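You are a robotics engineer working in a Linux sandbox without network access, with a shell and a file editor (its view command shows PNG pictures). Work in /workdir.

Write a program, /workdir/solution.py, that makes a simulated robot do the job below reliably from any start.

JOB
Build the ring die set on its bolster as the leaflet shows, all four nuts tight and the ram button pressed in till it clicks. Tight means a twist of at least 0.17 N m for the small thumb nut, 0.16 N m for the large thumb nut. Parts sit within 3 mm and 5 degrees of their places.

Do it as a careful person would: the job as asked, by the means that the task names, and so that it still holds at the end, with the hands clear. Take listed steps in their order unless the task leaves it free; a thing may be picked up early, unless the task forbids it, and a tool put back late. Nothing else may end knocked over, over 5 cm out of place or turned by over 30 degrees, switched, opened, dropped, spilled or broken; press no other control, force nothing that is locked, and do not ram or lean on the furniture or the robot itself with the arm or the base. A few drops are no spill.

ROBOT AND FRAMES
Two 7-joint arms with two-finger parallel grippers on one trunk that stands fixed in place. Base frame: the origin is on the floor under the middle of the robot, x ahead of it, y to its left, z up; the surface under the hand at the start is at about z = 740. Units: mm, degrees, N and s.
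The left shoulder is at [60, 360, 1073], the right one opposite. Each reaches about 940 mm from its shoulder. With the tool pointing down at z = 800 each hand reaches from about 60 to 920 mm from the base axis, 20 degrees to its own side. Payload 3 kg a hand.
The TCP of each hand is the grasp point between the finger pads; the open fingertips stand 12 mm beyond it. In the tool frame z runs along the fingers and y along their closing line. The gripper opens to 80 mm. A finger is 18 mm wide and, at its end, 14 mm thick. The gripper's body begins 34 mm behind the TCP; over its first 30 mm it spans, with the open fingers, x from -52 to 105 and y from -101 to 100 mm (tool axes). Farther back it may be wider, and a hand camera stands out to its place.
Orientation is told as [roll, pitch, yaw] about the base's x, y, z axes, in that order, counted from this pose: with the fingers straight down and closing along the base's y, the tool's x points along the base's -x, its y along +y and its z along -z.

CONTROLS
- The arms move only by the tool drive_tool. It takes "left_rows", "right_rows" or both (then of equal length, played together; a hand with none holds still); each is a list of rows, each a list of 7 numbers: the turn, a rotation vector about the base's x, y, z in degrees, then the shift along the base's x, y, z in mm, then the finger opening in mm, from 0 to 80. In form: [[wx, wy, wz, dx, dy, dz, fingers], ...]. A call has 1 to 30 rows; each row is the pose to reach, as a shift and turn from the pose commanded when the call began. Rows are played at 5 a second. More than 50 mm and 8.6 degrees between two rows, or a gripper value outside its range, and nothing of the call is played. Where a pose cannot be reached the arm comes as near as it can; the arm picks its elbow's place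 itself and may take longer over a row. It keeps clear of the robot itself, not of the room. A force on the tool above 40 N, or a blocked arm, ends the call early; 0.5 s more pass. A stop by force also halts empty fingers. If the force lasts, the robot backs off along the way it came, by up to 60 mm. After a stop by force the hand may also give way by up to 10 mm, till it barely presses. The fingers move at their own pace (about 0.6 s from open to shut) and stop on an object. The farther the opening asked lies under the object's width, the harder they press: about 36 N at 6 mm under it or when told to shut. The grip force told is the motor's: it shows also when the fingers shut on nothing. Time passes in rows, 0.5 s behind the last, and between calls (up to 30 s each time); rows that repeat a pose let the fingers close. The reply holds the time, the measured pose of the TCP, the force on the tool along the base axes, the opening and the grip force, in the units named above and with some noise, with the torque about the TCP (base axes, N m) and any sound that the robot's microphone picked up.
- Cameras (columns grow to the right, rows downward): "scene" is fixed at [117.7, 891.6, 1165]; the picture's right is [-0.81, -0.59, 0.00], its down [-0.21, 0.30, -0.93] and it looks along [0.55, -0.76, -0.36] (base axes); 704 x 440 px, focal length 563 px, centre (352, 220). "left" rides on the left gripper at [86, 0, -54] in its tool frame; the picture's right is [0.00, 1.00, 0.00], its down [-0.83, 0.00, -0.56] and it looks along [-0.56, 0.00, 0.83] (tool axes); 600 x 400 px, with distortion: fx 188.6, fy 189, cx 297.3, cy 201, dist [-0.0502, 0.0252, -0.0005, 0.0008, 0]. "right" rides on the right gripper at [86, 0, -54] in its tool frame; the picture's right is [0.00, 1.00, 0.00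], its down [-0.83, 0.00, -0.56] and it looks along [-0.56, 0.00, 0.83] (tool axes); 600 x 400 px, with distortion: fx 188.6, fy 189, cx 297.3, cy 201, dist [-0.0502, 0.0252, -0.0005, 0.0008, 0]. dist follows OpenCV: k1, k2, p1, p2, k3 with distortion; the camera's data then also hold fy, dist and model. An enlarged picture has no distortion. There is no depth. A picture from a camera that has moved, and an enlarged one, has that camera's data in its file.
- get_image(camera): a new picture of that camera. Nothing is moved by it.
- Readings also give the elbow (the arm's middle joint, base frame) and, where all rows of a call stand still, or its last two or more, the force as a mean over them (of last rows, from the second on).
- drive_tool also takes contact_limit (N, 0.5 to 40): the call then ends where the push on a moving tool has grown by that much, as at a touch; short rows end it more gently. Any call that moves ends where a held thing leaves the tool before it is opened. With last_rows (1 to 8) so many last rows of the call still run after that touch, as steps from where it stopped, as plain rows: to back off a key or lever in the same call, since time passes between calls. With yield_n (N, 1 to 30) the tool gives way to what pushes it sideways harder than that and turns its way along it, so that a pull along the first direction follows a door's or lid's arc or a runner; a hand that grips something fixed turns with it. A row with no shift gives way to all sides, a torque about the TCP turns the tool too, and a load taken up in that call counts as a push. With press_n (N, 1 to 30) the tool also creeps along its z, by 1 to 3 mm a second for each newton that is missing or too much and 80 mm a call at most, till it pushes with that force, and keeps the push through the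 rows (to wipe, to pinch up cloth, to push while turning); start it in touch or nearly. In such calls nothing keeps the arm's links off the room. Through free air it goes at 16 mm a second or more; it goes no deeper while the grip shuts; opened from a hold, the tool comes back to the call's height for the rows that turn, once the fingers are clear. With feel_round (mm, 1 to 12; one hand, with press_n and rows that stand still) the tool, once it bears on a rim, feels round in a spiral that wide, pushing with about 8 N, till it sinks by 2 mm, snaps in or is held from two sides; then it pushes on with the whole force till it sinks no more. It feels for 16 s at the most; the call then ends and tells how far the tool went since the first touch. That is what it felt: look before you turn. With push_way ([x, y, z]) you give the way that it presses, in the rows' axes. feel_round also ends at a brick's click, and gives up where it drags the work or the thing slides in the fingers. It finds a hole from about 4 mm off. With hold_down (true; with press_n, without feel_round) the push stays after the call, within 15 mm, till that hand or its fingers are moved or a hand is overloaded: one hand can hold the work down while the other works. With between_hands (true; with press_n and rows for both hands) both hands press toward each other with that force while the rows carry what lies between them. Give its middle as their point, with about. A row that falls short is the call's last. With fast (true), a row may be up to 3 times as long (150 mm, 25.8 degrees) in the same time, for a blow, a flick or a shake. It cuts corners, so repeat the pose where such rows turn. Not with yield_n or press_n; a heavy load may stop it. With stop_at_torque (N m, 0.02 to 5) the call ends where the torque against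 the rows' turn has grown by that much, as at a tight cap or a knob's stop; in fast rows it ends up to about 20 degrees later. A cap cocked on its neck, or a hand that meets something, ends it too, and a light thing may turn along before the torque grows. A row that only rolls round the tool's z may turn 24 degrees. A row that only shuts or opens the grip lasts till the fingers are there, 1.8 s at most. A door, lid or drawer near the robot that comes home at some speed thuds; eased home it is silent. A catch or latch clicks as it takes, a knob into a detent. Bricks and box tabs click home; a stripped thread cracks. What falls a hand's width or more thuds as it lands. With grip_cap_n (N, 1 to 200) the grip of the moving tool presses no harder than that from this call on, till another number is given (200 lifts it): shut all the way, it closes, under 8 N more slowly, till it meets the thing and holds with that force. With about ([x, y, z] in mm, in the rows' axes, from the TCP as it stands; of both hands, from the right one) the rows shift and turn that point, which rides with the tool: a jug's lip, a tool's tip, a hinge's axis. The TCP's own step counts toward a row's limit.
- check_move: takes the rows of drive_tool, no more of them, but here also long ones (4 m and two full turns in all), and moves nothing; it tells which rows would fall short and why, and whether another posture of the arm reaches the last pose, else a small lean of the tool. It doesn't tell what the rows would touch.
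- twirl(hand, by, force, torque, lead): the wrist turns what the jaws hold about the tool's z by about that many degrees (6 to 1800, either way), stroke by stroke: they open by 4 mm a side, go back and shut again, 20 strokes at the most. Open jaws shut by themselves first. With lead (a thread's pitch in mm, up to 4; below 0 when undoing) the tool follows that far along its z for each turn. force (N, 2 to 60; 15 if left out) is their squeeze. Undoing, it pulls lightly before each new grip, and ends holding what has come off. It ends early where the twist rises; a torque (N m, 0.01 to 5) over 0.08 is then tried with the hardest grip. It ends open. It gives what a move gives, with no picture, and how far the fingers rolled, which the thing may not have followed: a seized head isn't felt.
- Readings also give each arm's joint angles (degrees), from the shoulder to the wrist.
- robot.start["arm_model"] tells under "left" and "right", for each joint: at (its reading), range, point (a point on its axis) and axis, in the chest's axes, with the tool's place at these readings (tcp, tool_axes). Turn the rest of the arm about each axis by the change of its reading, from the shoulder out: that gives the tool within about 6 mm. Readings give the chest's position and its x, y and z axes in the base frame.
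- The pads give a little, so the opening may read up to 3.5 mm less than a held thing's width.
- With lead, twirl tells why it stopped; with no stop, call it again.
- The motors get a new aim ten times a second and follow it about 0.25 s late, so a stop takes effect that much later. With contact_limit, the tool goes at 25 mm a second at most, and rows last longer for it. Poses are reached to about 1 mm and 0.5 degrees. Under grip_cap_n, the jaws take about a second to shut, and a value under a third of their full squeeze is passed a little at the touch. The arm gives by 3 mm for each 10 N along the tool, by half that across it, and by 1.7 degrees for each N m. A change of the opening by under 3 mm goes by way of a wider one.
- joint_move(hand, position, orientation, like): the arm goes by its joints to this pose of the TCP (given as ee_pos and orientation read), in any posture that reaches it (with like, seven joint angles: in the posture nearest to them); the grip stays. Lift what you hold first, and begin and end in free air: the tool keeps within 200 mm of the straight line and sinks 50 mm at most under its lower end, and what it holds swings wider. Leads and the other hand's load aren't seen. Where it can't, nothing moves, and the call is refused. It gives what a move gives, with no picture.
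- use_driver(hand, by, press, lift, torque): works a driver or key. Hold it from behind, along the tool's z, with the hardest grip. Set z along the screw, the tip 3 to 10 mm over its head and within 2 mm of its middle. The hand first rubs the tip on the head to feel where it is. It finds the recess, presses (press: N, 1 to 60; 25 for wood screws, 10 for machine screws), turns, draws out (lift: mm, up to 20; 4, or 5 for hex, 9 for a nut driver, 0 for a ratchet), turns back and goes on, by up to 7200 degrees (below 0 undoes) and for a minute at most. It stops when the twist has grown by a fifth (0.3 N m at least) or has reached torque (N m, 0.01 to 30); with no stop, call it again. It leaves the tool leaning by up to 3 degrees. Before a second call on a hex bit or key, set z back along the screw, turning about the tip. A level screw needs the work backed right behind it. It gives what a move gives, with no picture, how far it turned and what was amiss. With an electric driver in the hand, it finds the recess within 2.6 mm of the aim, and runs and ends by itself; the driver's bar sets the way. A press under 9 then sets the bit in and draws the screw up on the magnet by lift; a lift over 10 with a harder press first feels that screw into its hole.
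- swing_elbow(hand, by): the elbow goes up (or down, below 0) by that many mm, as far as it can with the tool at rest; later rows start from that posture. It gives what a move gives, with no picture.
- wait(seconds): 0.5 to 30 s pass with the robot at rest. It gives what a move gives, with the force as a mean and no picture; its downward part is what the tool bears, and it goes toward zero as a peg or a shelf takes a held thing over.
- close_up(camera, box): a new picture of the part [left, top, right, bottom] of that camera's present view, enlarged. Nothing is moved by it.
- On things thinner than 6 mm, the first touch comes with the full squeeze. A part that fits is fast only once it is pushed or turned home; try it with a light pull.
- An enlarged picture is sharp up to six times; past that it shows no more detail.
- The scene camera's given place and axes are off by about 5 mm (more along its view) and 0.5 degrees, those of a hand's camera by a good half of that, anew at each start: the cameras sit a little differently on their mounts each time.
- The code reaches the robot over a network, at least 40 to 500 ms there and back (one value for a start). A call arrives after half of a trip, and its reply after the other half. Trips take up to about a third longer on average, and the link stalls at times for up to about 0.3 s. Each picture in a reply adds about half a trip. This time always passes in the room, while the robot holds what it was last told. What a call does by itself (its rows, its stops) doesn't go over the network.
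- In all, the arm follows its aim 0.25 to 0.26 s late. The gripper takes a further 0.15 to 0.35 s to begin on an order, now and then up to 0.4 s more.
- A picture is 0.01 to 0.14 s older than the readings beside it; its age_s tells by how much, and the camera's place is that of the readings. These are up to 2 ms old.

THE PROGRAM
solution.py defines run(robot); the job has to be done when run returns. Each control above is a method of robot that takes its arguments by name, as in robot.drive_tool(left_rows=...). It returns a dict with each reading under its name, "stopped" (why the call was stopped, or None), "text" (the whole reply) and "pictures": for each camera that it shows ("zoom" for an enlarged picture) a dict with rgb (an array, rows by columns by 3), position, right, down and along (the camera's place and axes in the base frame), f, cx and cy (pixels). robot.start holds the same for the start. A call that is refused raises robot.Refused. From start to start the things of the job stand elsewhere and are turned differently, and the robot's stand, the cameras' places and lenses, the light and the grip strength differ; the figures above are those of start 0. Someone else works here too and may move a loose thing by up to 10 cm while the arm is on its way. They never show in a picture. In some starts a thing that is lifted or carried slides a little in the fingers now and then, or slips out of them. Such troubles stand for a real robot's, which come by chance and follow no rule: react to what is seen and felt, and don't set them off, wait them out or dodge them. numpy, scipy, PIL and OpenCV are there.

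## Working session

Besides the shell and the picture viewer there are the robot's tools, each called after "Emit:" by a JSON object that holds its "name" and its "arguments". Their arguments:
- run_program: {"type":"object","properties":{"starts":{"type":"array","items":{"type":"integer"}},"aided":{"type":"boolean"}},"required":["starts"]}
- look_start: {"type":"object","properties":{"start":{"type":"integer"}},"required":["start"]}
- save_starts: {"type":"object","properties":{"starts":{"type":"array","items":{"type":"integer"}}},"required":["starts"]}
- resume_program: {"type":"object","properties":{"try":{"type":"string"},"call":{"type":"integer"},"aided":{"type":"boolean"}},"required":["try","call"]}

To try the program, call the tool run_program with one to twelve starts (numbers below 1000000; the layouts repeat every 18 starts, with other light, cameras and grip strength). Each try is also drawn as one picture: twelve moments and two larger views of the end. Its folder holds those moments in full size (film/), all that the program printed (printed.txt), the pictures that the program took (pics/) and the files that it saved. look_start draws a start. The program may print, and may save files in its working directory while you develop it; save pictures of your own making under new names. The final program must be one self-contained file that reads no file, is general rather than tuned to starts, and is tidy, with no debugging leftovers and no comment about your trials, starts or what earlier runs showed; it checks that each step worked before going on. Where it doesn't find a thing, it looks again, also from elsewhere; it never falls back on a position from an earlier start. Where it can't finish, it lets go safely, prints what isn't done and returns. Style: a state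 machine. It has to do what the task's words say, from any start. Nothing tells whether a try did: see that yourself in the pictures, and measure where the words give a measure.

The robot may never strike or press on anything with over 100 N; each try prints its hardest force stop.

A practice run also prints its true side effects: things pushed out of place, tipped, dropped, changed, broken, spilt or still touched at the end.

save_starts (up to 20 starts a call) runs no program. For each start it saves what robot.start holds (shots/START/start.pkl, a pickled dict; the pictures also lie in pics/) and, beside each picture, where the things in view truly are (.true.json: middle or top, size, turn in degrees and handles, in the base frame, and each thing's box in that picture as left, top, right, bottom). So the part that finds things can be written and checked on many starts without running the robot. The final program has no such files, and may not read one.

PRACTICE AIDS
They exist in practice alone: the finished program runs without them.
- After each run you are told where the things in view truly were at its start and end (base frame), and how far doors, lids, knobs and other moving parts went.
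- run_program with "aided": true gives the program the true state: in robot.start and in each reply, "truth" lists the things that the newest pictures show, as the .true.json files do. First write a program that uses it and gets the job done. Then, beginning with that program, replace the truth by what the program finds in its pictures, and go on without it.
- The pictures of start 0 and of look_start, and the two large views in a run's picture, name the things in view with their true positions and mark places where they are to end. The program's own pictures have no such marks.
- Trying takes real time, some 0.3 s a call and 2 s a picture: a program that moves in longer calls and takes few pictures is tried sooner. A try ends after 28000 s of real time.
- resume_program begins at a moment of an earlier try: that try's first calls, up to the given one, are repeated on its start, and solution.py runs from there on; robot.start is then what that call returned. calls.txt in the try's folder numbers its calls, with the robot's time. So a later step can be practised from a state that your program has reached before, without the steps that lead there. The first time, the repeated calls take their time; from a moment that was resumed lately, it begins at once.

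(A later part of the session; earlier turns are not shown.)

Emit:
{"name": "run_program", "arguments": {"starts": [198,199,200,201,202,205,206,207,208,210,212,213], "aided": true}}

```text
start 198: the program ran to its end; ended at 475 s after 201 calls; force stops 0; side effects: none; picture: runs/021_start198/film.png
truly, at the start (base frame, mm): core rod middle [774.0, 157.0, 779.0], turned 131.0 degrees; pressure pad middle [585.0, -55.0, 745.0], turned -176.0 degrees; lower punch middle [550.0, 169.0, 765.0], turned 115.0 degrees; clamp strap middle [449.0, 154.0, 744.0], turned -10.0 degrees; die spring middle [724.0, -150.0, 761.0], turned 67.0 degrees; guide bush middle [642.0, -312.0, 748.0], turned -84.0 degrees; stop collar middle [797.0, 100.0, 757.0], turned -147.0 degrees; die spring middle [746.0, 5.0, 761.0], turned 35.0 degrees; guide bush middle [634.0, 0.0, 748.0], turned 70.0 degrees; stop collar middle [609.0, -209.0, 757.0], turned 107.0 degrees; die plate middle [663.0, 322.0, 746.0], turned 65.0 degrees; ring die middle [685.0, -74.0, 752.0], turned 17.0 degrees; top plate middle [540.0, 490.0, 745.0], turned -5.0 degrees; upper punch middle [787.0, -53.0, 764.0], turned -87.0 degrees; ram button middle [737.0, -255.0, 771.0], turned 169.0 degrees; small thumb nut middle [504.0, -71.0, 748.0], turned 63.0 degrees
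truly, at the end (base frame, mm): core rod middle [664.0, 135.0, 792.0], turned 164.0 degrees; pressure pad middle [665.0, 136.0, 765.0], turned 58.0 degrees; lower punch middle [664.0, 136.0, 795.0], turned 137.0 degrees; clamp strap middle [664.0, 137.0, 795.0], turned -88.0 degrees; die spring middle [724.0, -150.0, 761.0], turned 67.0 degrees; guide bush middle [642.0, -312.0, 748.0], turned -84.0 degrees; stop collar middle [797.0, 100.0, 757.0], turned -147.0 degrees; die spring middle [746.0, 5.0, 761.0], turned 35.0 degrees; guide bush middle [634.0, 0.0, 748.0], turned 70.0 degrees; stop collar middle [609.0, -209.0, 757.0], turned 107.0 degrees; die plate middle [663.0, 322.0, 746.0], turned 65.0 degrees; ring die middle [685.0, -74.0, 752.0], turned 17.0 degrees; top plate middle [540.0, 490.0, 745.0], turned -5.0 degrees; upper punch middle [787.0, -53.0, 764.0], turned -87.0 degrees; ram button middle [737.0, -255.0, 771.0], turned 169.0 degrees; small thumb nut middle [504.0, -71.0, 748.0], turned 63.0 degrees
The pressure pad slipped out of the fingers.
The lower punch slipped out of the fingers.
The clamp strap slipped out of the fingers.
Cannot go on: the clamp strap is not to be seen
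Not done: clamp strap, small thumb nut, small thumb nut, die spring, die spring, guide bush, guide bush, die plate, ring die, stop collar, stop collar, top plate, large thumb nut, large thumb nut, upper punch, ram button.

start 199: the program ran to its end; ended at 1246 s after 468 calls; force stops 0; side effects: ds table was dropped, not set down; ds spring0 was dropped, not set down; ds die was dropped, not set down; ds collar1 was dropped, not set down; ds collar0 was dropped, not set down; picture: runs/021_start199/film.png
truly, at the start (base frame, mm): core rod middle [465.0, -46.0, 779.0], turned 11.0 degrees; pressure pad middle [487.0, 7.0, 745.0], turned -92.0 degrees; lower punch middle [486.0, 94.0, 765.0], turned 149.0 degrees; clamp strap middle [676.0, 238.0, 744.0], turned -125.0 degrees; die spring middle [555.0, -170.0, 761.0], turned -16.0 degrees; guide bush middle [788.0, -167.0, 748.0], turned 67.0 degrees; stop collar middle [732.0, 37.0, 757.0], turned 44.0 degrees; die spring middle [678.0, -53.0, 761.0], turned 95.0 degrees; guide bush middle [405.0, -155.0, 748.0], turned 66.0 degrees; stop collar middle [425.0, 89.0, 757.0], turned -8.0 degrees; die plate middle [506.0, 235.0, 746.0], turned -16.0 degrees; ring die middle [685.0, -167.0, 752.0], turned 50.0 degrees; top plate middle [463.0, 492.0, 745.0], turned -73.0 degrees; upper punch middle [667.0, -103.0, 764.0], turned -2.0 degrees; ram button middle [622.0, -275.0, 771.0], turned -166.0 degrees; small thumb nut middle [779.0, -274.0, 748.0], turned -147.0 degrees
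truly, at the end (base frame, mm): core rod middle [616.0, 85.0, 791.0], turned 84.0 degrees; pressure pad middle [615.0, 85.0, 765.0], turned -110.0 degrees; lower punch middle [616.0, 85.0, 795.0], turned 147.0 degrees; clamp strap middle [616.0, 85.0, 782.0], turned -91.0 degrees; die spring middle [616.0, 27.0, 781.0], turned -15.0 degrees; guide bush middle [615.0, 143.0, 810.0], turned 64.0 degrees; stop collar middle [615.0, 143.0, 836.0], turned 44.0 degrees; die spring middle [615.0, 143.0, 781.0], turned 95.0 degrees; guide bush middle [615.0, 27.0, 810.0], turned 11.0 degrees; stop collar middle [573.0, 38.0, 777.0], turned 1.0 degrees; die plate middle [615.0, 86.0, 813.0], turned 90.0 degrees; ring die middle [615.0, 85.0, 819.0], turned -121.0 degrees; top plate middle [463.0, 492.0, 745.0], turned -73.0 degrees; upper punch middle [711.0, -121.0, 752.0], turned -155.0 degrees; ram button middle [622.0, -275.0, 771.0], turned -166.0 degrees; small thumb nut middle [661.0, 85.0, 799.0], turned 46.0 degrees
The die spring slipped out of the fingers.
The guide bush slipped out of the fingers.
The guide bush slipped out of the fingers.
The die plate slipped out of the fingers.
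The ring die slipped out of the fingers.
The stop collar slipped out of the fingers.
The stop collar slipped out of the fingers.
Cannot go on: the stop collar cannot be gripped where it is
Not done: stop collar, top plate, large thumb nut, large thumb nut, upper punch, ram button.

start 200: the program ran to its end; ended at 571 s after 249 calls; force stops 0; side effects: ds spring0 on the floor; picture: runs/021_start200/film.png
truly, at the start (base frame, mm): core rod middle [702.0, 109.0, 779.0], turned -38.0 degrees; pressure pad middle [401.0, -74.0, 745.0], turned 34.0 degrees; lower punch middle [673.0, -151.0, 765.0], turned -28.0 degrees; clamp strap middle [734.0, 228.0, 744.0], turned 49.0 degrees; die spring middle [789.0, -155.0, 761.0], turned -23.0 degrees; guide bush middle [868.0, -366.0, 748.0], turned -16.0 degrees; stop collar middle [538.0, -176.0, 757.0], turned -109.0 degrees; die spring middle [582.0, -290.0, 761.0], turned -70.0 degrees; guide bush middle [785.0, -68.0, 748.0], turned 25.0 degrees; stop collar middle [502.0, 61.0, 757.0], turned -112.0 degrees; die plate middle [417.0, 349.0, 746.0], turned -22.0 degrees; ring die middle [608.0, -202.0, 752.0], turned 38.0 degrees; top plate middle [711.0, 382.0, 745.0], turned -146.0 degrees; upper punch middle [532.0, -109.0, 764.0], turned 168.0 degrees; ram button middle [659.0, -293.0, 771.0], turned -167.0 degrees; small thumb nut middle [470.0, -57.0, 748.0], turned -127.0 degrees
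truly, at the end (base frame, mm): core rod middle [615.0, 84.0, 791.0], turned -14.0 degrees; pressure pad middle [615.0, 84.0, 765.0], turned 37.0 degrees; lower punch middle [615.0, 85.0, 795.0], turned 23.0 degrees; clamp strap middle [614.0, 85.0, 782.0], turned 90.0 degrees; die spring middle [435.0, -219.0, 14.0], turned 100.0 degrees; guide bush middle [868.0, -366.0, 748.0], turned -16.0 degrees; stop collar middle [538.0, -176.0, 757.0], turned -109.0 degrees; die spring middle [616.0, 143.0, 781.0], turned -54.0 degrees; guide bush middle [785.0, -68.0, 748.0], turned 25.0 degrees; stop collar middle [502.0, 61.0, 757.0], turned -112.0 degrees; die plate middle [417.0, 349.0, 746.0], turned -22.0 degrees; ring die middle [608.0, -202.0, 752.0], turned 38.0 degrees; top plate middle [711.0, 382.0, 745.0], turned -146.0 degrees; upper punch middle [532.0, -109.0, 764.0], turned 168.0 degrees; ram button middle [659.0, -293.0, 771.0], turned -167.0 degrees; small thumb nut middle [569.0, 85.0, 799.0], turned -128.0 degrees
The die spring slipped out of the fingers.
Cannot go on: the die spring is not to be seen
Not done: die spring, guide bush, guide bush, die plate, ring die, stop collar, stop collar, top plate, large thumb nut, large thumb nut, upper punch, ram button.

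start 201: the program ran to its end; ended at 647 s after 242 calls; force stops 0; side effects: none; picture: runs/021_start201/film.png
truly, at the start (base frame, mm): core rod middle [658.0, -431.0, 779.0], turned 157.0 degrees; pressure pad middle [695.0, -273.0, 745.0], turned 36.0 degrees; lower punch middle [435.0, -272.0, 765.0], turned 22.0 degrees; clamp strap middle [536.0, 235.0, 744.0], turned 92.0 degrees; die spring middle [520.0, 8.0, 761.0], turned -2.0 degrees; guide bush middle [397.0, 76.0, 748.0], turned 103.0 degrees; stop collar middle [535.0, -90.0, 757.0], turned 43.0 degrees; die spring middle [404.0, -151.0, 761.0], turned -10.0 degrees; guide bush middle [723.0, -200.0, 748.0], turned -47.0 degrees; stop collar middle [717.0, -87.0, 757.0], turned 105.0 degrees; die plate middle [736.0, 176.0, 746.0], turned 84.0 degrees; ring die middle [490.0, 95.0, 752.0], turned -60.0 degrees; top plate middle [739.0, 444.0, 745.0], turned 146.0 degrees; upper punch middle [791.0, -192.0, 764.0], turned 159.0 degrees; ram button middle [522.0, -239.0, 771.0], turned -143.0 degrees; small thumb nut middle [751.0, 3.0, 748.0], turned 130.0 degrees
truly, at the end (base frame, mm): core rod middle [626.0, 115.0, 765.0], turned 161.0 degrees; pressure pad middle [604.0, 86.0, 775.0], turned -117.0 degrees; lower punch middle [435.0, -272.0, 765.0], turned 22.0 degrees; clamp strap middle [536.0, 235.0, 744.0], turned 92.0 degrees; die spring middle [520.0, 8.0, 761.0], turned -2.0 degrees; guide bush middle [397.0, 76.0, 748.0], turned 103.0 degrees; stop collar middle [535.0, -90.0, 757.0], turned 43.0 degrees; die spring middle [404.0, -151.0, 761.0], turned -10.0 degrees; guide bush middle [723.0, -200.0, 748.0], turned -47.0 degrees; stop collar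 middle [717.0, -87.0, 757.0], turned 105.0 degrees; die plate middle [736.0, 176.0, 746.0], turned 84.0 degrees; ring die middle [490.0, 95.0, 752.0], turned -60.0 degrees; top plate middle [739.0, 444.0, 745.0], turned 146.0 degrees; upper punch middle [791.0, -192.0, 764.0], turned 159.0 degrees; ram button middle [522.0, -239.0, 771.0], turned -143.0 degrees; small thumb nut middle [751.0, 3.0, 748.0], turned 130.0 degrees
The core rod slipped out of the fingers.
The pressure pad slipped out of the fingers.
Cannot go on: the pressure pad is not to be seen
Not done: pressure pad, lower punch, clamp strap, small thumb nut, small thumb nut, die spring, die spring, guide bush, guide bush, die plate, ring die, stop collar, stop collar, top plate, large thumb nut, large thumb nut, upper punch, ram button.

start 202: the program ran to its end; ended at 892 s after 359 calls; force stops 0; side effects: none; picture: runs/021_start202/film.png
truly, at the start (base frame, mm): core rod middle [502.0, -65.0, 779.0], turned 100.0 degrees; pressure pad middle [550.0, -231.0, 745.0], turned -122.0 degrees; lower punch middle [441.0, 51.0, 765.0], turned 159.0 degrees; clamp strap middle [654.0, 210.0, 744.0], turned 124.0 degrees; die spring middle [542.0, -126.0, 761.0], turned 139.0 degrees; guide bush middle [342.0, -74.0, 748.0], turned -42.0 degrees; stop collar middle [707.0, 73.0, 757.0], turned 100.0 degrees; die spring middle [768.0, -185.0, 761.0], turned -71.0 degrees; guide bush middle [659.0, -228.0, 748.0], turned 148.0 degrees; stop collar middle [852.0, -328.0, 757.0], turned -146.0 degrees; die plate middle [481.0, 269.0, 746.0], turned 165.0 degrees; ring die middle [522.0, 53.0, 752.0], turned 79.0 degrees; top plate middle [697.0, 426.0, 745.0], turned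 90.0 degrees; upper punch middle [796.0, -236.0, 764.0], turned 12.0 degrees; ram button middle [550.0, -347.0, 771.0], turned 178.0 degrees; small thumb nut middle [616.0, -146.0, 748.0], turned -7.0 degrees
truly, at the end (base frame, mm): core rod middle [615.0, 35.0, 791.0], turned 67.0 degrees; pressure pad middle [615.0, 35.0, 765.0], turned -124.0 degrees; lower punch middle [615.0, 35.0, 795.0], turned 155.0 degrees; clamp strap middle [614.0, 35.0, 782.0], turned 90.0 degrees; die spring middle [615.0, 93.0, 781.0], turned 158.0 degrees; stop collar middle [707.0, 73.0, 757.0], turned 100.0 degrees; die spring middle [615.0, -23.0, 781.0], turned -67.0 degrees; guide bush middle [615.0, -23.0, 810.0], turned 146.0 degrees; stop collar middle [852.0, -328.0, 757.0], turned -146.0 degrees; die plate middle [614.0, 34.0, 813.0], turned 90.0 degrees; ring die middle [614.0, 33.0, 825.0], turned 24.0 degrees; top plate middle [697.0, 426.0, 745.0], turned 90.0 degrees; upper punch middle [796.0, -236.0, 764.0], turned 12.0 degrees; ram button middle [550.0, -347.0, 771.0], turned 178.0 degrees; small thumb nut middle [661.0, 35.0, 799.0], turned -39.0 degrees; small thumb nut middle [569.0, 35.0, 799.0], turned -86.0 degrees
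The guide bush slipped out of the fingers.
The die plate slipped out of the fingers.
The ring die slipped out of the fingers.
Cannot go on: the ring die is not to be seen
Not done: ring die, stop collar, stop collar, top plate, large thumb nut, large thumb nut, upper punch, ram button.

start 205: the program ran to its end; ended at 736 s after 296 calls; force stops 0; side effects: none; picture: runs/021_start205/film.png
truly, at the start (base frame, mm): core rod middle [473.0, -127.0, 779.0], turned -112.0 degrees; pressure pad middle [798.0, -293.0, 745.0], turned 105.0 degrees; lower punch middle [741.0, -126.0, 765.0], turned 105.0 degrees; clamp strap middle [655.0, 178.0, 744.0], turned -94.0 degrees; die spring middle [578.0, -340.0, 761.0], turned -5.0 degrees; guide bush middle [690.0, -325.0, 748.0], turned -160.0 degrees; stop collar middle [556.0, -200.0, 757.0], turned 148.0 degrees; die spring middle [558.0, -102.0, 761.0], turned 176.0 degrees; guide bush middle [651.0, -94.0, 748.0], turned 176.0 degrees; stop collar middle [496.0, -61.0, 757.0], turned -144.0 degrees; die plate middle [620.0, 287.0, 746.0], turned -6.0 degrees; ring die middle [778.0, 30.0, 752.0], turned -73.0 degrees; top plate middle [888.0, 447.0, 745.0], turned 5.0 degrees; upper punch middle [636.0, -154.0, 764.0], turned 108.0 degrees; ram button middle [577.0, -397.0, 771.0], turned 177.0 degrees; small thumb nut middle [830.0, -239.0, 748.0], turned -2.0 degrees
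truly, at the end (base frame, mm): core rod middle [665.0, 35.0, 791.0], turned -73.0 degrees; pressure pad middle [665.0, 35.0, 765.0], turned 155.0 degrees; lower punch middle [665.0, 35.0, 795.0], turned 110.0 degrees; clamp strap middle [666.0, 35.0, 782.0], turned -90.0 degrees; die spring middle [665.0, -23.0, 781.0], turned -4.0 degrees; guide bush middle [665.0, -24.0, 810.0], turned -141.0 degrees; stop collar middle [556.0, -200.0, 757.0], turned 148.0 degrees; die spring middle [665.0, 93.0, 781.0], turned -164.0 degrees; guide bush middle [665.0, 92.0, 810.0], turned 176.0 degrees; stop collar middle [496.0, -61.0, 757.0], turned -144.0 degrees; die plate middle [665.0, 34.0, 813.0], turned -90.0 degrees; ring die middle [838.0, 4.0, 757.0], turned -62.0 degrees; top plate middle [888.0, 447.0, 745.0], turned 5.0 degrees; upper punch middle [636.0, -154.0, 764.0], turned 108.0 degrees; ram button middle [577.0, -397.0, 771.0], turned 177.0 degrees; small thumb nut middle [619.0, 35.0, 799.0], turned 36.0 degrees
The ring die slipped out of the fingers.
Cannot go on: the ring die is not to be seen
Not done: ring die, stop collar, stop collar, top plate, large thumb nut, large thumb nut, upper punch, ram button.

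start 206: the program ran to its end; ended at 396 s after 183 calls; force stops 0; side effects: none; picture: runs/021_start206/film.png
truly, at the start (base frame, mm): core rod middle [648.0, -219.0, 779.0], turned 37.0 degrees; pressure pad middle [489.0, -127.0, 745.0], turned 162.0 degrees; lower punch middle [420.0, -272.0, 765.0], turned -91.0 degrees; clamp strap middle [451.0, -40.0, 744.0], turned 87.0 degrees; die spring middle [870.0, -317.0, 761.0], turned 32.0 degrees; guide bush middle [739.0, -342.0, 748.0], turned -150.0 degrees; stop collar middle [486.0, -428.0, 757.0], turned 68.0 degrees; die spring middle [742.0, -187.0, 761.0], turned -32.0 degrees; guide bush middle [485.0, -220.0, 748.0], turned 139.0 degrees; stop collar middle [584.0, -339.0, 757.0], turned 159.0 degrees; die plate middle [843.0, 268.0, 746.0], turned 0.0 degrees; ring die middle [759.0, -22.0, 752.0], turned -150.0 degrees; top plate middle [532.0, 314.0, 745.0], turned 67.0 degrees; upper punch middle [770.0, -533.0, 764.0], turned 5.0 degrees; ram button middle [590.0, -540.0, 771.0], turned -169.0 degrees; small thumb nut middle [855.0, -414.0, 748.0], turned 168.0 degrees
truly, at the end (base frame, mm): core rod middle [615.0, -115.0, 791.0], turned 6.0 degrees; pressure pad middle [615.0, -115.0, 765.0], turned 143.0 degrees; lower punch middle [615.0, -115.0, 795.0], turned -107.0 degrees; clamp strap middle [495.0, -58.0, 755.0], turned 89.0 degrees; die spring middle [870.0, -317.0, 761.0], turned 32.0 degrees; guide bush middle [739.0, -342.0, 748.0], turned -150.0 degrees; stop collar middle [486.0, -428.0, 757.0], turned 68.0 degrees; die spring middle [742.0, -187.0, 761.0], turned -32.0 degrees; guide bush middle [485.0, -220.0, 748.0], turned 139.0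 degrees; stop collar middle [584.0, -339.0, 757.0], turned 159.0 degrees; die plate middle [843.0, 268.0, 746.0], turned 0.0 degrees; ring die middle [759.0, -22.0, 752.0], turned -150.0 degrees; top plate middle [532.0, 314.0, 745.0], turned 67.0 degrees; upper punch middle [770.0, -533.0, 764.0], turned 5.0 degrees; ram button middle [590.0, -540.0, 771.0], turned -169.0 degrees; small thumb nut middle [855.0, -414.0, 748.0], turned 168.0 degrees
The pressure pad slipped out of the fingers.
The lower punch slipped out of the fingers.
The clamp strap slipped out of the fingers.
Cannot go on: the clamp strap is not to be seen
Not done: clamp strap, small thumb nut, small thumb nut, die spring, die spring, guide bush, guide bush, die plate, ring die, stop collar, stop collar, top plate, large thumb nut, large thumb nut, upper punch, ram button.

start 207: the program ran to its end; ended at 231 s after 95 calls; force stops 0; side effects: none; picture: runs/021_start207/film.png
truly, at the start (base frame, mm): core rod middle [736.0, -259.0, 779.0], turned -176.0 degrees; pressure pad middle [575.0, -389.0, 745.0], turned 81.0 degrees; lower punch middle [439.0, -134.0, 765.0], turned -84.0 degrees; clamp strap middle [613.0, 281.0, 744.0], turned 5.0 degrees; die spring middle [522.0, -314.0, 761.0], turned -7.0 degrees; guide bush middle [448.0, 157.0, 748.0], turned -55.0 degrees; stop collar middle [716.0, 70.0, 757.0], turned 113.0 degrees; die spring middle [525.0, -44.0, 761.0], turned 40.0 degrees; guide bush middle [825.0, -208.0, 748.0], turned 23.0 degrees; stop collar middle [647.0, -67.0, 757.0], turned -20.0 degrees; die plate middle [494.0, 475.0, 746.0], turned -43.0 degrees; ring die middle [616.0, -208.0, 752.0], turned 130.0 degrees; top plate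 middle [718.0, 508.0, 745.0], turned -179.0 degrees; upper punch middle [550.0, -160.0, 764.0], turned 49.0 degrees; ram button middle [667.0, -360.0, 771.0], turned -150.0 degrees; small thumb nut middle [732.0, -42.0, 748.0], turned -86.0 degrees
truly, at the end (base frame, mm): core rod middle [575.0, -94.0, 748.0], turned -5.0 degrees; pressure pad middle [575.0, -389.0, 745.0], turned 81.0 degrees; lower punch middle [439.0, -134.0, 765.0], turned -84.0 degrees; clamp strap middle [613.0, 281.0, 744.0], turned 5.0 degrees; die spring middle [522.0, -314.0, 761.0], turned -7.0 degrees; guide bush middle [448.0, 157.0, 748.0], turned -55.0 degrees; stop collar middle [716.0, 70.0, 757.0], turned 113.0 degrees; die spring middle [525.0, -44.0, 761.0], turned 40.0 degrees; guide bush middle [825.0, -208.0, 748.0], turned 23.0 degrees; stop collar middle [647.0, -67.0, 757.0], turned -20.0 degrees; die plate middle [494.0, 475.0, 746.0], turned -43.0 degrees; ring die middle [616.0, -208.0, 752.0], turned 130.0 degrees; top plate middle [718.0, 508.0, 745.0], turned -179.0 degrees; upper punch middle [550.0, -160.0, 764.0], turned 49.0 degrees; ram button middle [667.0, -360.0, 771.0], turned -150.0 degrees; small thumb nut middle [732.0, -42.0, 748.0], turned -86.0 degrees
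The core rod slipped out of the fingers.
Cannot go on: the core rod is not to be seen
Not done: core rod, pressure pad, lower punch, clamp strap, small thumb nut, small thumb nut, die spring, die spring, guide bush, guide bush, die plate, ring die, stop collar, stop collar, top plate, large thumb nut, large thumb nut, upper punch, ram button.

start 208: the program ran to its end; ended at 835 s after 354 calls; force stops 0; side effects: none; picture: runs/021_start208/film.png
truly, at the start (base frame, mm): core rod middle [488.0, 168.0, 779.0], turned 68.0 degrees; pressure pad middle [499.0, 41.0, 745.0], turned 32.0 degrees; lower punch middle [618.0, -37.0, 765.0], turned -125.0 degrees; clamp strap middle [441.0, 219.0, 744.0], turned 91.0 degrees; die spring middle [823.0, -61.0, 761.0], turned 7.0 degrees; guide bush middle [753.0, 145.0, 748.0], turned -53.0 degrees; stop collar middle [749.0, -274.0, 757.0], turned 175.0 degrees; die spring middle [404.0, -59.0, 761.0], turned -168.0 degrees; guide bush middle [561.0, -268.0, 748.0], turned 145.0 degrees; stop collar middle [507.0, -90.0, 757.0], turned -75.0 degrees; die plate middle [550.0, 436.0, 746.0], turned 61.0 degrees; ring die middle [465.0, 107.0, 752.0], turned 63.0 degrees; top plate middle [626.0, 657.0, 745.0], turned -41.0 degrees; upper punch middle [681.0, -32.0, 764.0], turned -21.0 degrees; ram button middle [609.0, -196.0, 771.0], turned -171.0 degrees; small thumb nut middle [757.0, -156.0, 748.0], turned 118.0 degrees
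truly, at the end (base frame, mm): core rod middle [616.0, 186.0, 791.0], turned 103.0 degrees; pressure pad middle [616.0, 185.0, 765.0], turned 36.0 degrees; lower punch middle [616.0, 185.0, 795.0], turned -122.0 degrees; clamp strap middle [615.0, 185.0, 782.0], turned 90.0 degrees; die spring middle [615.0, 126.0, 781.0], turned 17.0 degrees; guide bush middle [615.0, 243.0, 810.0], turned -57.0 degrees; stop collar middle [749.0, -274.0, 757.0], turned 175.0 degrees; die spring middle [616.0, 243.0, 781.0], turned -146.0 degrees; guide bush middle [403.0, -13.0, 748.0], turned -174.0 degrees; stop collar middle [507.0, -90.0, 757.0], turned -75.0 degrees; die plate middle [550.0, 436.0, 746.0], turned 61.0 degrees; ring die middle [465.0, 107.0, 752.0], turned 63.0 degrees; top plate middle [626.0, 657.0, 745.0], turned -41.0 degrees; upper punch middle [681.0, -32.0, 764.0], turned -21.0 degrees; ram button middle [609.0, -196.0, 771.0], turned -171.0 degrees; small thumb nut middle [661.0, 185.0, 799.0], turned 118.0 degrees
The die spring slipped out of the fingers.
The guide bush slipped out of the fingers.
The guide bush slipped out of the fingers.
Cannot go on: too many tries at the guide bush
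Not done: guide bush, die plate, ring die, stop collar, stop collar, top plate, large thumb nut, large thumb nut, upper punch, ram button.

start 210: the program ran to its end; ended at 449 s after 194 calls; force stops 1, the hardest at 40 N; side effects: none; picture: runs/021_start210/film.png
truly, at the start (base frame, mm): core rod middle [798.0, -100.0, 779.0], turned -160.0 degrees; pressure pad middle [409.0, -35.0, 745.0], turned 101.0 degrees; lower punch middle [528.0, -139.0, 765.0], turned -77.0 degrees; clamp strap middle [731.0, 364.0, 744.0], turned 34.0 degrees; die spring middle [748.0, 42.0, 761.0], turned -118.0 degrees; guide bush middle [576.0, -206.0, 748.0], turned -162.0 degrees; stop collar middle [804.0, -193.0, 757.0], turned 74.0 degrees; die spring middle [468.0, -20.0, 761.0], turned -26.0 degrees; guide bush middle [693.0, -138.0, 748.0], turned -88.0 degrees; stop collar middle [370.0, -125.0, 757.0], turned -82.0 degrees; die plate middle [658.0, 520.0, 746.0], turned 42.0 degrees; ring die middle [447.0, 221.0, 752.0], turned -130.0 degrees; top plate middle [499.0, 368.0, 745.0], turned 99.0 degrees; upper punch middle [545.0, -2.0, 764.0], turned 96.0 degrees; ram button middle [658.0, -200.0, 771.0], turned 177.0 degrees; small thumb nut middle [622.0, 14.0, 748.0], turned 36.0 degrees
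truly, at the end (base frame, mm): core rod middle [615.0, 185.0, 791.0], turned -110.0 degrees; pressure pad middle [616.0, 184.0, 765.0], turned 98.0 degrees; lower punch middle [615.0, 184.0, 795.0], turned -81.0 degrees; clamp strap middle [567.0, 159.0, 777.0], turned 166.0 degrees; die spring middle [748.0, 42.0, 761.0], turned -118.0 degrees; guide bush middle [576.0, -206.0, 748.0], turned -162.0 degrees; stop collar middle [804.0, -193.0, 757.0], turned 74.0 degrees; die spring middle [468.0, -20.0, 761.0], turned -26.0 degrees; guide bush middle [693.0, -138.0, 748.0], turned -88.0 degrees; stop collar middle [370.0, -125.0, 757.0], turned -82.0 degrees; die plate middle [658.0, 520.0, 746.0], turned 42.0 degrees; ring die middle [447.0, 221.0, 752.0], turned -130.0 degrees; top plate middle [499.0, 368.0, 745.0], turned 99.0 degrees; upper punch middle [545.0, -2.0, 764.0], turned 96.0 degrees; ram button middle [658.0, -200.0, 771.0], turned 177.0 degrees; small thumb nut middle [622.0, 14.0, 748.0], turned 36.0 degrees
The clamp strap slipped out of the fingers.
Cannot go on: the clamp strap is not to be seen
Not done: clamp strap, small thumb nut, small thumb nut, die spring, die spring, guide bush, guide bush, die plate, ring die, stop collar, stop collar, top plate, large thumb nut, large thumb nut, upper punch, ram button.

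start 212: the program ran to its end; ended at 405 s after 189 calls; force stops 0; side effects: none; picture: runs/021_start212/film.png
truly, at the start (base frame, mm): core rod middle [870.0, -224.0, 779.0], turned 143.0 degrees; pressure pad middle [553.0, -306.0, 745.0], turned 82.0 degrees; lower punch middle [532.0, 210.0, 765.0], turned -70.0 degrees; clamp strap middle [472.0, 202.0, 744.0], turned -8.0 degrees; die spring middle [520.0, 33.0, 761.0], turned 69.0 degrees; guide bush middle [805.0, 138.0, 748.0], turned -71.0 degrees; stop collar middle [461.0, 60.0, 757.0], turned 132.0 degrees; die spring middle [633.0, -12.0, 761.0], turned 53.0 degrees; guide bush middle [673.0, -99.0, 748.0], turned 66.0 degrees; stop collar middle [657.0, -341.0, 757.0], turned 10.0 degrees; die plate middle [812.0, 550.0, 746.0], turned -3.0 degrees; ring die middle [694.0, -33.0, 752.0], turned 169.0 degrees; top plate middle [627.0, 506.0, 745.0], turned 81.0 degrees; upper punch middle [568.0, -85.0, 764.0], turned 156.0 degrees; ram button middle [766.0, -126.0, 771.0], turned 163.0 degrees; small thumb nut middle [566.0, -17.0, 748.0], turned 171.0 degrees
truly, at the end (base frame, mm): core rod middle [666.0, 136.0, 792.0], turned -167.0 degrees; pressure pad middle [665.0, 135.0, 765.0], turned 87.0 degrees; lower punch middle [666.0, 137.0, 795.0], turned -78.0 degrees; clamp strap middle [666.0, 137.0, 795.0], turned 88.0 degrees; die spring middle [520.0, 33.0, 761.0], turned 69.0 degrees; guide bush middle [805.0, 138.0, 748.0], turned -71.0 degrees; stop collar middle [461.0, 60.0, 757.0], turned 132.0 degrees; die spring middle [633.0, -12.0, 761.0], turned 53.0 degrees; guide bush middle [673.0, -99.0, 748.0], turned 66.0 degrees; stop collar middle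 [657.0, -341.0, 757.0], turned 10.0 degrees; die plate middle [812.0, 550.0, 746.0], turned -3.0 degrees; ring die middle [694.0, -33.0, 752.0], turned 169.0 degrees; top plate middle [627.0, 506.0, 745.0], turned 81.0 degrees; upper punch middle [568.0, -85.0, 764.0], turned 156.0 degrees; ram button middle [766.0, -126.0, 771.0], turned 163.0 degrees; small thumb nut middle [566.0, -17.0, 748.0], turned 171.0 degrees
The clamp strap slipped out of the fingers.
Cannot go on: the clamp strap is not to be seen
Not done: clamp strap, small thumb nut, small thumb nut, die spring, die spring, guide bush, guide bush, die plate, ring die, stop collar, stop collar, top plate, large thumb nut, large thumb nut, upper punch, ram button.

start 213: the program ran to its end; ended at 754 s after 322 calls; force stops 0; side effects: none; picture: runs/021_start213/film.png
truly, at the start (base frame, mm): core rod middle [467.0, -328.0, 779.0], turned 93.0 degrees; pressure pad middle [497.0, 130.0, 745.0], turned -94.0 degrees; lower punch middle [690.0, -209.0, 765.0], turned -36.0 degrees; clamp strap middle [434.0, 68.0, 744.0], turned 102.0 degrees; die spring middle [783.0, -226.0, 761.0], turned -88.0 degrees; guide bush middle [874.0, -272.0, 748.0], turned 175.0 degrees; stop collar middle [414.0, 4.0, 757.0], turned 103.0 degrees; die spring middle [742.0, -39.0, 761.0], turned -17.0 degrees; guide bush middle [668.0, -277.0, 748.0], turned 0.0 degrees; stop collar middle [740.0, 123.0, 757.0], turned -23.0 degrees; die plate middle [543.0, 234.0, 746.0], turned -162.0 degrees; ring die middle [843.0, -174.0, 752.0], turned 23.0 degrees; top plate middle [549.0, 439.0, 745.0], turned 151.0 degrees; upper punch middle [756.0, -416.0, 764.0], turned 116.0 degrees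; ram button middle [618.0, -368.0, 771.0], turned -168.0 degrees; small thumb nut middle [765.0, 27.0, 748.0], turned -53.0 degrees
truly, at the end (base frame, mm): core rod middle [615.0, 35.0, 791.0], turned 143.0 degrees; pressure pad middle [615.0, 35.0, 765.0], turned -69.0 degrees; lower punch middle [616.0, 35.0, 795.0], turned -33.0 degrees; clamp strap middle [615.0, 35.0, 782.0], turned 90.0 degrees; die spring middle [614.0, -23.0, 781.0], turned -87.0 degrees; guide bush middle [618.0, -112.0, 748.0], turned 165.0 degrees; stop collar middle [414.0, 4.0, 757.0], turned 103.0 degrees; die spring middle [615.0, 93.0, 781.0], turned -17.0 degrees; guide bush middle [653.0, -21.0, 773.0], turned -53.0 degrees; stop collar middle [740.0, 123.0, 757.0], turned -23.0 degrees; die plate middle [631.0, 204.0, 756.0], turned 166.0 degrees; ring die middle [843.0, -174.0, 752.0], turned 23.0 degrees; top plate middle [549.0, 439.0, 745.0], turned 151.0 degrees; upper punch middle [756.0, -416.0, 764.0], turned 116.0 degrees; ram button middle [618.0, -368.0, 771.0], turned -168.0 degrees; small thumb nut middle [661.0, 35.0, 799.0], turned -82.0 degrees
The clamp strap slipped out of the fingers.
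The guide bush slipped out of the fingers.
The guide bush slipped out of the fingers.
The die plate slipped out of the fingers.
Cannot go on: the die plate is not to be seen
Not done: die plate, ring die, stop collar, stop collar, top plate, large thumb nut, large thumb nut, upper punch, ram button.
```

```bash
cd /workdir/runs; for k in 198 199 200 201 202 205; do echo "#### $k"; awk '/^DROP/{f=1} f' 021_start$k/log.txt | grep -E "^(DROP|TRUE|placed|SEARCH|GONE|TROUBLE|RETAKE|slide path|slid |STUCK|REVERSED|hover.*False|GRIP)" | sed -E 's/ yaw [-0-9.]+ \[[-0-9., ]+\]$//; s/^(TRUE [a-z ]+)\[[-0-9. ]+\] /\1/' | awk '/^DROP/{p=1} p{print} /^placed/{p=0}' | cut -c1-190; done
```

```text
#### 198
DROP pressure pad want 11.67 rel [0.41 0.44 181.5]
TRUE pressure pad rel [-141.8 -131.6 5.0] tilt 180
placed 0.13 [0.03 -0.03 15.8] thud
DROP lower punch want 0 rel [0.18 -0.37 103.0]
TRUE lower punch rel [1.5 0.08 55.0] tilt 0
placed 0.59 [-0.01 0.09 -0.79] 
DROP clamp strap want 0 rel [-0.23 -0.43 103.8]
TRUE clamp strap rel [-0.50 2.1 55.0] tilt 14
placed 0.33 [-0.10 -0.15 0.48] 
#### 199
DROP die spring want 68.09 rel [-12.1 -98.2 182.8]
TRUE die spring rel [-67.1 -148.1 14.0] tilt 90
TRUE die spring rel [-0.26 58.0 41.0] tilt 0
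placed 0.13 [-0.04 -0.04 115.2] thud
DROP guide bush want 0 rel [-1.4 -56.8 150.1]
TRUE guide bush rel [-0.17 -58.0 70.0] tilt 0
placed 0.74 [0.01 -0.11 -0.22] 
DROP die plate want 12.18 rel [2.0 0.25 183.0]
TRUE die plate rel [-142.2 -37.1 6.0] tilt 0
placed 0.13 [0.01 0.01 -0.25] 
DROP ring die want 48.88 rel [6.4 -25.0 181.8]
placed 0.19 [-0.07 0.02 0.60] thud
DROP stop collar want 106.27 rel [56.8 3.8 183.8]
TRUE stop collar rel [108.8 -39.9 17.0] tilt 0
TRUE stop collar rel [-198.2 2.8 17.0] tilt 0
SEARCH [672.1 89.4] 65 2 ['stop collar'] stop collar [724.1 44.9 757.5] 0 0.74
TRUE stop collar rel [-0.26 58.0 96.0] tilt 0
placed 0.93 [-0.11 0.10 -0.29] 
DROP stop collar want 17.89 rel [0.00 -60.1 180.2]
TRUE stop collar rel [-42.2 -47.1 37.0] tilt 0
placed 0.13 [0.01 0.00 20.1] 
#### 200
DROP die spring want 14.9 rel [-1.9 58.1 181.6]
TRUE die spring rel [-438.2 -132.8 -207.0] tilt 74
TRUE die spring rel [-33.2 -374.7 21.0] tilt 0
TRUE die spring rel [-180.2 -303.7 -726.0] tilt 90
placed 0.04 [-0.04 -0.04 -0.17] thudthud, thud, thud, thud
#### 201
DROP core rod want 23.91 rel [-6.2 -4.9 102.5]
TRUE core rod rel [-31.2 -162.3 8.0] tilt 95
placed 0.21 [0.01 0.06 0.37] 
DROP pressure pad want 21.26 rel [0.52 -1.1 182.0]
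TRUE pressure pad rel [-37.3 116.7 5.0] tilt 180
placed 0.17 [0.07 0.05 15.8] 
#### 202
DROP guide bush want 0 rel [-0.16 -58.5 151.4]
TRUE guide bush rel [-0.12 58.0 70.0] tilt 0
TRUE guide bush rel [-0.03 -58.0 70.0] tilt 0
placed 0.81 [0.09 -0.04 -0.30] 
DROP die plate want 0 rel [0.44 0.76 151.7]
TRUE die plate rel [-1.1 -0.96 73.0] tilt 0
placed 0.8 [-0.31 0.02 -1.2] 
DROP ring die want 0 rel [0.54 -0.43 103.1]
TRUE ring die rel [-1.1 -2.0 85.0] tilt 16
placed 0.28 [0.16 -0.26 -0.91] 
#### 205
DROP ring die want 28.86 rel [8.9 -0.08 141.9]
TRUE ring die rel [173.0 -30.9 17.0] tilt 26
placed 0.17 [-0.03 0.08 -0.12] 
```

```bash
cd /workdir/runs; for k in 206 207 208 210 212 213; do echo "#### $k"; awk '/^DROP/{f=1} f' 021_start$k/log.txt | grep -E "^(DROP|TRUE|placed|SEARCH|GONE|TROUBLE|RETAKE|slide path|slid |STUCK|REVERSED|hover.*False|GRIP)" | sed -E 's/ yaw [-0-9.]+ \[[-0-9., ]+\]$//; s/^(TRUE [a-z ]+)\[[-0-9. ]+\] /\1/' | cut -c1-170 | head -40; done
```

```text
#### 206
DROP pressure pad want 108.61 rel [-87.3 -8.6 143.4]
TRUE pressure pad rel [-121.0 -9.1 5.0] tilt 0
SEARCH [527.8 -123.7] 65 2 ['pressure pad'] pressure pad [493.3 -123.4 745.0] 0 0.88
TRUE pressure pad rel [-0.03 -0.04 25.0] tilt 0
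placed 0.91 [-0.10 -0.10 0.41] 
DROP lower punch want 0 rel [0.22 -0.08 103.4]
TRUE lower punch rel [-0.03 -0.04 55.0] tilt 0
placed 0.87 [0.01 0.10 -0.52] 
DROP clamp strap want 93.94 rel [-67.5 32.4 182.4]
TRUE clamp strap rel [-120.0 56.9 15.0] tilt 10
SEARCH [512.4 -81.8] 65 2 ['clamp strap'] clamp strap [468.4 -54.9 744.0] 0 0.37
SEARCH [468.4 -54.9] 65 2 ['clamp strap']
SEARCH [468.4 -54.9] 200 3 ['clamp strap']
SEARCH [615.0 -115.0] inf 18 ['clamp strap']
TROUBLE State.SEARCH the clamp strap is not to be seen
#### 207
DROP core rod want 79.78 rel [-55.8 -45.6 101.8]
TRUE core rod rel [-39.9 -178.2 8.0] tilt 95
SEARCH [559.0 38.7] 65 2 ['core rod'] core rod [614.0 78.4 789.5] 0 0.34
SEARCH [614.0 78.4] 65 2 ['core rod']
SEARCH [614.0 78.4] 200 3 ['core rod']
TROUBLE State.SEARCH the core rod is not to be seen
#### 208
DROP die spring want 33.3 rel [-3.8 -67.6 181.0]
TRUE die spring rel [-47.2 -55.1 41.0] tilt 180
TRUE die spring rel [0.59 58.0 41.0] tilt 0
placed 0.07 [0.05 0.07 -0.45] thud
SEARCH [610.9 117.1] 65 2 ['die spring'] die spring [568.3 130.9 781.0] 0 0.65
TRUE die spring rel [-0.16 -59.0 41.0] tilt 180
placed 0.62 [0.20 -0.45 0.91] 
DROP guide bush want 0 rel [-0.16 58.3 151.5]
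TRUE guide bush rel [-0.41 58.0 70.0] tilt 0
TRUE guide bush rel [-53.3 -453.2 8.0] tilt 0
placed 0.76 [-0.06 0.08 -0.51] 
DROP guide bush want 40.51 rel [-9.9 -129.8 182.1]
TRUE guide bush rel [-20.0 -122.1 8.0] tilt 0
SEARCH [615.3 185.0] inf 18 ['guide bush'] guide bush [594.7 62.8 746.3] 0 0.58
SEARCH [594.7 62.8] 65 2 ['guide bush'] guide bush [595.2 62.5 746.3] 0 0.7
SEARCH [594.9 62.7] 65 2 ['guide bush'] guide bush [595.3 62.4 746.3] 0 0.72
hover right direct False cost 3.36 yaw 67.5 lean 10 score 0.74 [-0.06 0.57 -0.00] room [11.6 14.1]
TRUE guide bush rel [-212.8 -199.5 8.0] tilt 0
SEARCH [402.2 -13.2] 65 2 ['guide bush'] guide bush [402.6 -13.4 746.3] 0 0.63
TROUBLE State.CARRY too many tries at the guide bush
#### 210
DROP clamp strap want 41.12 rel [-23.1 -8.7 182.3]
TRUE clamp strap rel [-48.3 -25.8 37.0] tilt 90
placed 0.11 [-0.02 0.04 -0.14] thud
SEARCH [627.8 172.4] 65 2 ['clamp strap']
SEARCH [627.8 172.4] 200 3 ['clamp strap']
SEARCH [615.3 184.8] inf 18 ['clamp strap']
TROUBLE State.SEARCH the clamp strap is not to be seen
#### 212
DROP clamp strap want 0 rel [0.16 0.03 102.7]
TRUE clamp strap rel [0.97 2.6 55.0] tilt 15
placed 0.24 [0.20 0.09 -0.55] 
SEARCH [629.4 134.4] 65 2 ['clamp strap']
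SEARCH [629.4 134.4] 200 3 ['clamp strap']
SEARCH [665.0 134.4] inf 18 ['clamp strap']
TROUBLE State.SEARCH the clamp strap is not to be seen
#### 213
DROP guide bush want 27.15 rel [2.1 49.5 182.5]
TRUE guide bush rel [259.0 -307.2 8.0] tilt 0
TRUE guide bush rel [38.0 -56.1 33.0] tilt 110
placed 0.36 [-0.01 -0.00 -0.44] 
hover right direct False cost 2.25 yaw 0 lean 15 score 0.71 [-0.12 0.06 -0.00] room [25.0 25.0]
DROP guide bush want 53.11 rel [-2.8 -84.1 182.6]
TRUE guide bush rel [3.0 -147.1 8.0] tilt 0
placed 0.34 [-0.00 0.04 -0.56] thud
DROP die plate want 56.45 rel [-14.0 36.7 182.9]
TRUE die plate rel [16.1 168.9 16.0] tilt 173
placed 0.18 [-0.12 0.03 54.9] thud
SEARCH [603.3 66.2] 65 2 ['die plate']
GONE large thumb nut [679.5 213.0 740.0]
SEARCH [603.3 66.2] 200 3 ['die plate', 'large thumb nut'] die plate [631.4 210.5 746.0] 0 0.47 large thumb nut [619.4 -112.1 746.1] 180 0.41
SEARCH [631.4 210.5] 65 2 ['die plate', 'large thumb nut']
SEARCH [619.4 -112.1] 65 2 ['die plate', 'large thumb nut'] large thumb nut [616.8 -112.4 746.1] 180 0.46
SEARCH [614.9 35.1] inf 18 ['die plate'] die plate [631.2 203.4 746.0] 0 0.39
SEARCH [631.2 203.4] 65 2 ['die plate']
TROUBLE State.SEARCH the die plate is not to be seen
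```

```bash
cd /workdir/runs; for k in 201 208; do echo "#### $k"; if [ $k = 208 ]; then awk '/^DROP guide bush want 40/{f=1} f' 021_start$k/log.txt; else awk '/^DROP/{f=1} f' 021_start$k/log.txt; fi | grep -vE "^(at |SOUND|KEYS)" | cut -c1-170 | head -70; done; grep -h "^placed" 019*/log.txt | awk '{printf "%.1f\n", int($2*10)/10}' | sort | uniq -c
```

```text
#### 201
DROP core rod want 23.91 rel [-6.2 -4.9 102.5]
SLIP core rod [608.6 80.3 901.7] 161.7
TRUE core rod [584.0 -77.0 748.0] rel [-31.2 -162.3 8.0] tilt 95 yaw -120 [730.0, 766.0]
CHECK AGAIN 0.18 [-0.04 -0.04 0.54]
CHECK AGAIN 0.21 [0.02 0.05 0.45]
placed 0.21 [0.01 0.06 0.37] 
SEARCH [608.6 80.3] 65 2 ['core rod']
GONE small thumb nut [593.4 -72.6 740.0]
SEARCH [608.6 80.3] 200 3 ['core rod', 'small thumb nut'] small thumb nut [577.3 -92.7 749.2] 0 0.68 core rod [574.5 -70.3 749.3] 95 0.45
SEARCH [577.3 -92.7] 65 2 ['core rod', 'small thumb nut'] small thumb nut [577.2 -92.6 749.2] 0 0.71 core rod [575.7 -71.1 749.3] 95 0.59
== core rod [550.9 -55.2] tilt 95 t 233.6
unconfirmed right [614.5 -96.1 755.9] yaw -32.72 lean [10.8 16.8 -0.00] 14 [-18.6 -29.5 0.20 148.8 0.10 60.5 -18.6] right hand would fall short: row 12, 13, 14 (row 12: t
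hover right direct False cost 15.42 yaw -32.72 lean 20 score 0.6 [0.42 -0.52 -0.00] room [8.3 12.9]
gripped 8.8 10 F [0.01 0.03 0.11] miss [0.08 0.26 0.05]
in hand 0.73 [0.15 0.05 2.9] 0.38
in hand 0.75 [-2.2 0.08 7.2] 6.4
slide [-0.81 0.09 4.0] [0.01 -6.4 -0.00]
SLID [-0.81 0.09 4.0] -6.4
spot [574.7 -369.4 818.6] yaw -30 lean 61 tilt 7.7 cost 16.56
put down touch [-0.56 -0.42 1.0] [-0.10 -0.60 0.60]
TRUE core rod [574.0 -368.0 779.0] rel [-41.1 -453.3 39.0] tilt 0 yaw -152 [740.0, 819.0]
SEARCH [576.9 -371.4] 65 2 ['core rod'] core rod [573.6 -368.1 769.5] 0 0.59
== core rod [573.6 -368.1] tilt 0 t 306.7
hover right direct True cost 0 yaw 120 lean 0 score 0.56 [-0.28 0.27 -0.00] room [25.0 25.0]
gripped 9.3 10 F [-0.31 0.12 0.00] miss [0.36 0.13 -0.20]
in hand 0.62 [-0.08 0.06 0.51] 0.25
carried 9.3 yaw 129.98 room [20.8 11.3]
in hand 0.63 [-0.09 0.04 0.01] 0.09
slide [-0.05 0.01 0.01] [-0.06 -0.07 0.00]
lowered stopped in row 7 (ri off [0.44 0.67 5.5] level 18.5 F [-0.50 -0.60 -0.40]
felt None off [2.2 -1.3 -3.8] F [-2.0 -0.94 7.0]
lowered None off [2.2 -2.4 -3.9] level 9.1 F [-2.6 2.3 5.7]
TRUE core rod [615.0 85.0 791.0] rel [-0.24 -0.33 51.0] tilt 0 yaw -125 [752.0, 831.0]
placed 0.76 [-0.23 -0.14 0.16] 
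== pressure pad [695.8 -272.3] tilt 0 t 356.7
hover right direct True cost 0.26 yaw 105 lean 0 score -0.77 [0.18 -0.40 -0.00] room [25.0 21.4]
SEARCH [695.8 -272.3] 65 2 ['pressure pad'] pressure pad [603.6 -281.0 745.0] 0 0.81
== pressure pad [603.6 -281.0] tilt 0 t 370.7
hover right direct True cost 0.02 yaw -22.5 lean 0 score 0.83 [0.19 -0.23 -0.00] room [25.0 20.5]
gripped 32.8 33.55 F [0.04 -0.13 -0.15] miss [0.53 -0.45 -0.60]
in hand 0.83 [-0.06 0.04 -0.23] 0.95
DROP pressure pad want 21.26 rel [0.52 -1.1 182.0]
SLIP pressure pad [616.2 85.0 936.2] 196.2
TRUE pressure pad [578.0 202.0 745.0] rel [-37.3 116.7 5.0] tilt 180 yaw -143 [740.0, 750.0]
CHECK AGAIN 0.19 [0.04 0.04 16.8]
unconfirmed right [594.6 102.3 914.9] yaw -40 lean [-9.6 -11.5 0.00] 30 [70.2 45.9 -41.3 85.3 32.8 61.5 -158.3] right hand would fall short: row 24, 25, 26, 27, 28, 29, 3
CHECK AGAIN 0.18 [0.13 0.02 16.9]
placed 0.17 [0.07 0.05 15.8] 
SEARCH [616.2 85.0] 65 2 ['pressure pad']
SEARCH [616.2 85.0] 200 3 ['pressure pad'] pressure pad [578.6 202.8 745.0] 0 0.46
SEARCH [578.6 202.8] 65 2 ['pressure pad'] pressure pad [578.2 202.5 745.0] 0 0.64
== pressure pad [578.2 202.5] tilt 0 t 466.8
unconfirmed left [578.2 202.5 755.9] yaw -75 lean [-9.7 -2.6 0.00] 13 [-35.2 -30.9 15.5 148.8 8.9 61.5 -26.2] left hand would fall short: row 5, 6, 7, 8, 9, 10, 11, 12, 1
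hover right direct True cost 16.94 yaw 97.5 lean 0 score 0.5 [-0.03 0.00 -0.00] room [4.0 8.3]
gripped 33.1 33.55 F [-0.06 -0.18 0.14] miss [-0.25 0.50 0.00]
in hand 0.84 [0.02 0.15 0.39] 0.66
carried 33.1 yaw 129.98 room [14.8 10.1]
in hand 0.83 [-0.06 -0.00 -0.07] 0.63
slide [-0.09 0.05 -0.07] [0.55 0.32 -0.01]
lowered None off [-0.64 0.37 -0.20] level 47.8 F [-0.20 0.20 -0.70]
TRUE pressure pad [604.0 86.0 775.0] rel [-11.2 0.66 35.0] tilt 138 yaw -117 [758.0, 791.0]
CHECK AGAIN 0.16 [0.00 0.03 1.3]
CHECK AGAIN 0.15 [-0.02 0.05 1.1]
placed 0.13 [-0.09 0.15 0.99] 
SEARCH [615.2 85.3] 200 3 ['pressure pad']
SEARCH [615.2 85.3] inf 18 ['pressure pad']
TROUBLE State.SEARCH the pressure pad is not to be seen
END pressure pad, lower punch, clamp strap, small thumb nut, small thumb nut, die spring, die spring, guide bush, guide bush, die plate, ring die, stop collar, stop colla
#### 208
DROP guide bush want 40.51 rel [-9.9 -129.8 182.1]
SLIP guide bush [604.6 55.1 941.7] 201.7
SHORT [-9.3 -8.6 84.8] 21.4 [163.6 -81.8 -89.0 88.3 -81.7 91.1 53.5]
TRUE guide bush [595.0 63.0 748.0] rel [-20.0 -122.1 8.0] tilt 0 yaw 171 [740.0, 757.0]
SHORT [-23.5 -1.2 0.09] 32.7 [163.7 -74.1 -89.3 82.5 -74.6 92.7 -60.6]
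SEARCH [615.3 185.0] inf 18 ['guide bush'] guide bush [594.7 62.8 746.3] 0 0.58
SEARCH [594.7 62.8] 65 2 ['guide bush'] guide bush [595.2 62.5 746.3] 0 0.7
== guide bush [595.2 62.5] tilt 0 t 691.4
hover right direct True cost 10.52 yaw 217.5 lean 0 score 0.73 [-0.30 0.20 0.00] room [4.1 12.8]
SEARCH [594.9 62.7] 65 2 ['guide bush'] guide bush [595.3 62.4 746.3] 0 0.72
== guide bush [595.3 62.4] tilt 0 t 721.9
SHORT [2.4 -2.2 20.4] 0.41 [163.8 -91.4 -92.0 89.8 -91.3 88.1 36.6]
hover right direct False cost 3.36 yaw 67.5 lean 10 score 0.74 [-0.06 0.57 -0.00] room [11.6 14.1]
gripped 21.7 22.5 F [0.03 0.10 0.07] miss [-0.24 0.72 -0.28]
in hand 0.67 [-0.06 -0.05 -0.33] 0.16
in hand 0.73 [-0.02 -0.08 -0.00] 0.6
slide [-0.01 -0.14 -0.01] [-0.57 -0.16 0.10]
spot [403.8 -12.5 760.6] yaw 75 lean 10 tilt 0 cost 0.07
put down touch [-1.5 -0.18 0.20] [0.10 -0.40 0.00]
TRUE guide bush [402.0 -14.0 748.0] rel [-212.8 -199.5 8.0] tilt 0 yaw 178 [740.0, 757.0]
SEARCH [402.2 -13.2] 65 2 ['guide bush'] guide bush [402.6 -13.4 746.3] 0 0.63
== guide bush [402.6 -13.4] tilt 0 t 787.7
hover right direct True cost 0.02 yaw 202.5 lean 0 score 0.76 [-0.38 -0.18 0.00] room [25.0 25.0]
gripped 21.8 22.5 F [-0.16 0.01 0.12] miss [0.81 -0.13 -0.50]
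in hand 0.61 [-0.03 0.01 -0.42] 0.28
SHORT [-71.1 -45.1 31.4] 0.7 [163.8 -76.2 -91.2 96.0 -76.5 87.5 -124.9]
SHORT [-69.3 -45.5 30.9] 43.83 [163.7 -76.2 -91.3 95.8 -76.4 87.5 -124.6]
SHORT [-68.6 -44.5 31.3] 68.33 [163.8 -77.6 -90.2 95.6 -77.8 88.6 -123.9]
TROUBLE State.CARRY too many tries at the guide bush
spot [404.2 -12.7 759.0] yaw 210 lean 0 tilt 0 cost 0.07
put down None [-0.34 0.02 -0.10] [0.30 0.00 1.5]
END guide bush, die plate, ring die, stop collar, stop collar, top plate, large thumb nut, large thumb nut, upper punch, ram button 834.9
      1 0.1
      5 0.4
      2 0.5
     75 0.6
    105 0.7
     66 0.8
     12 0.9
```

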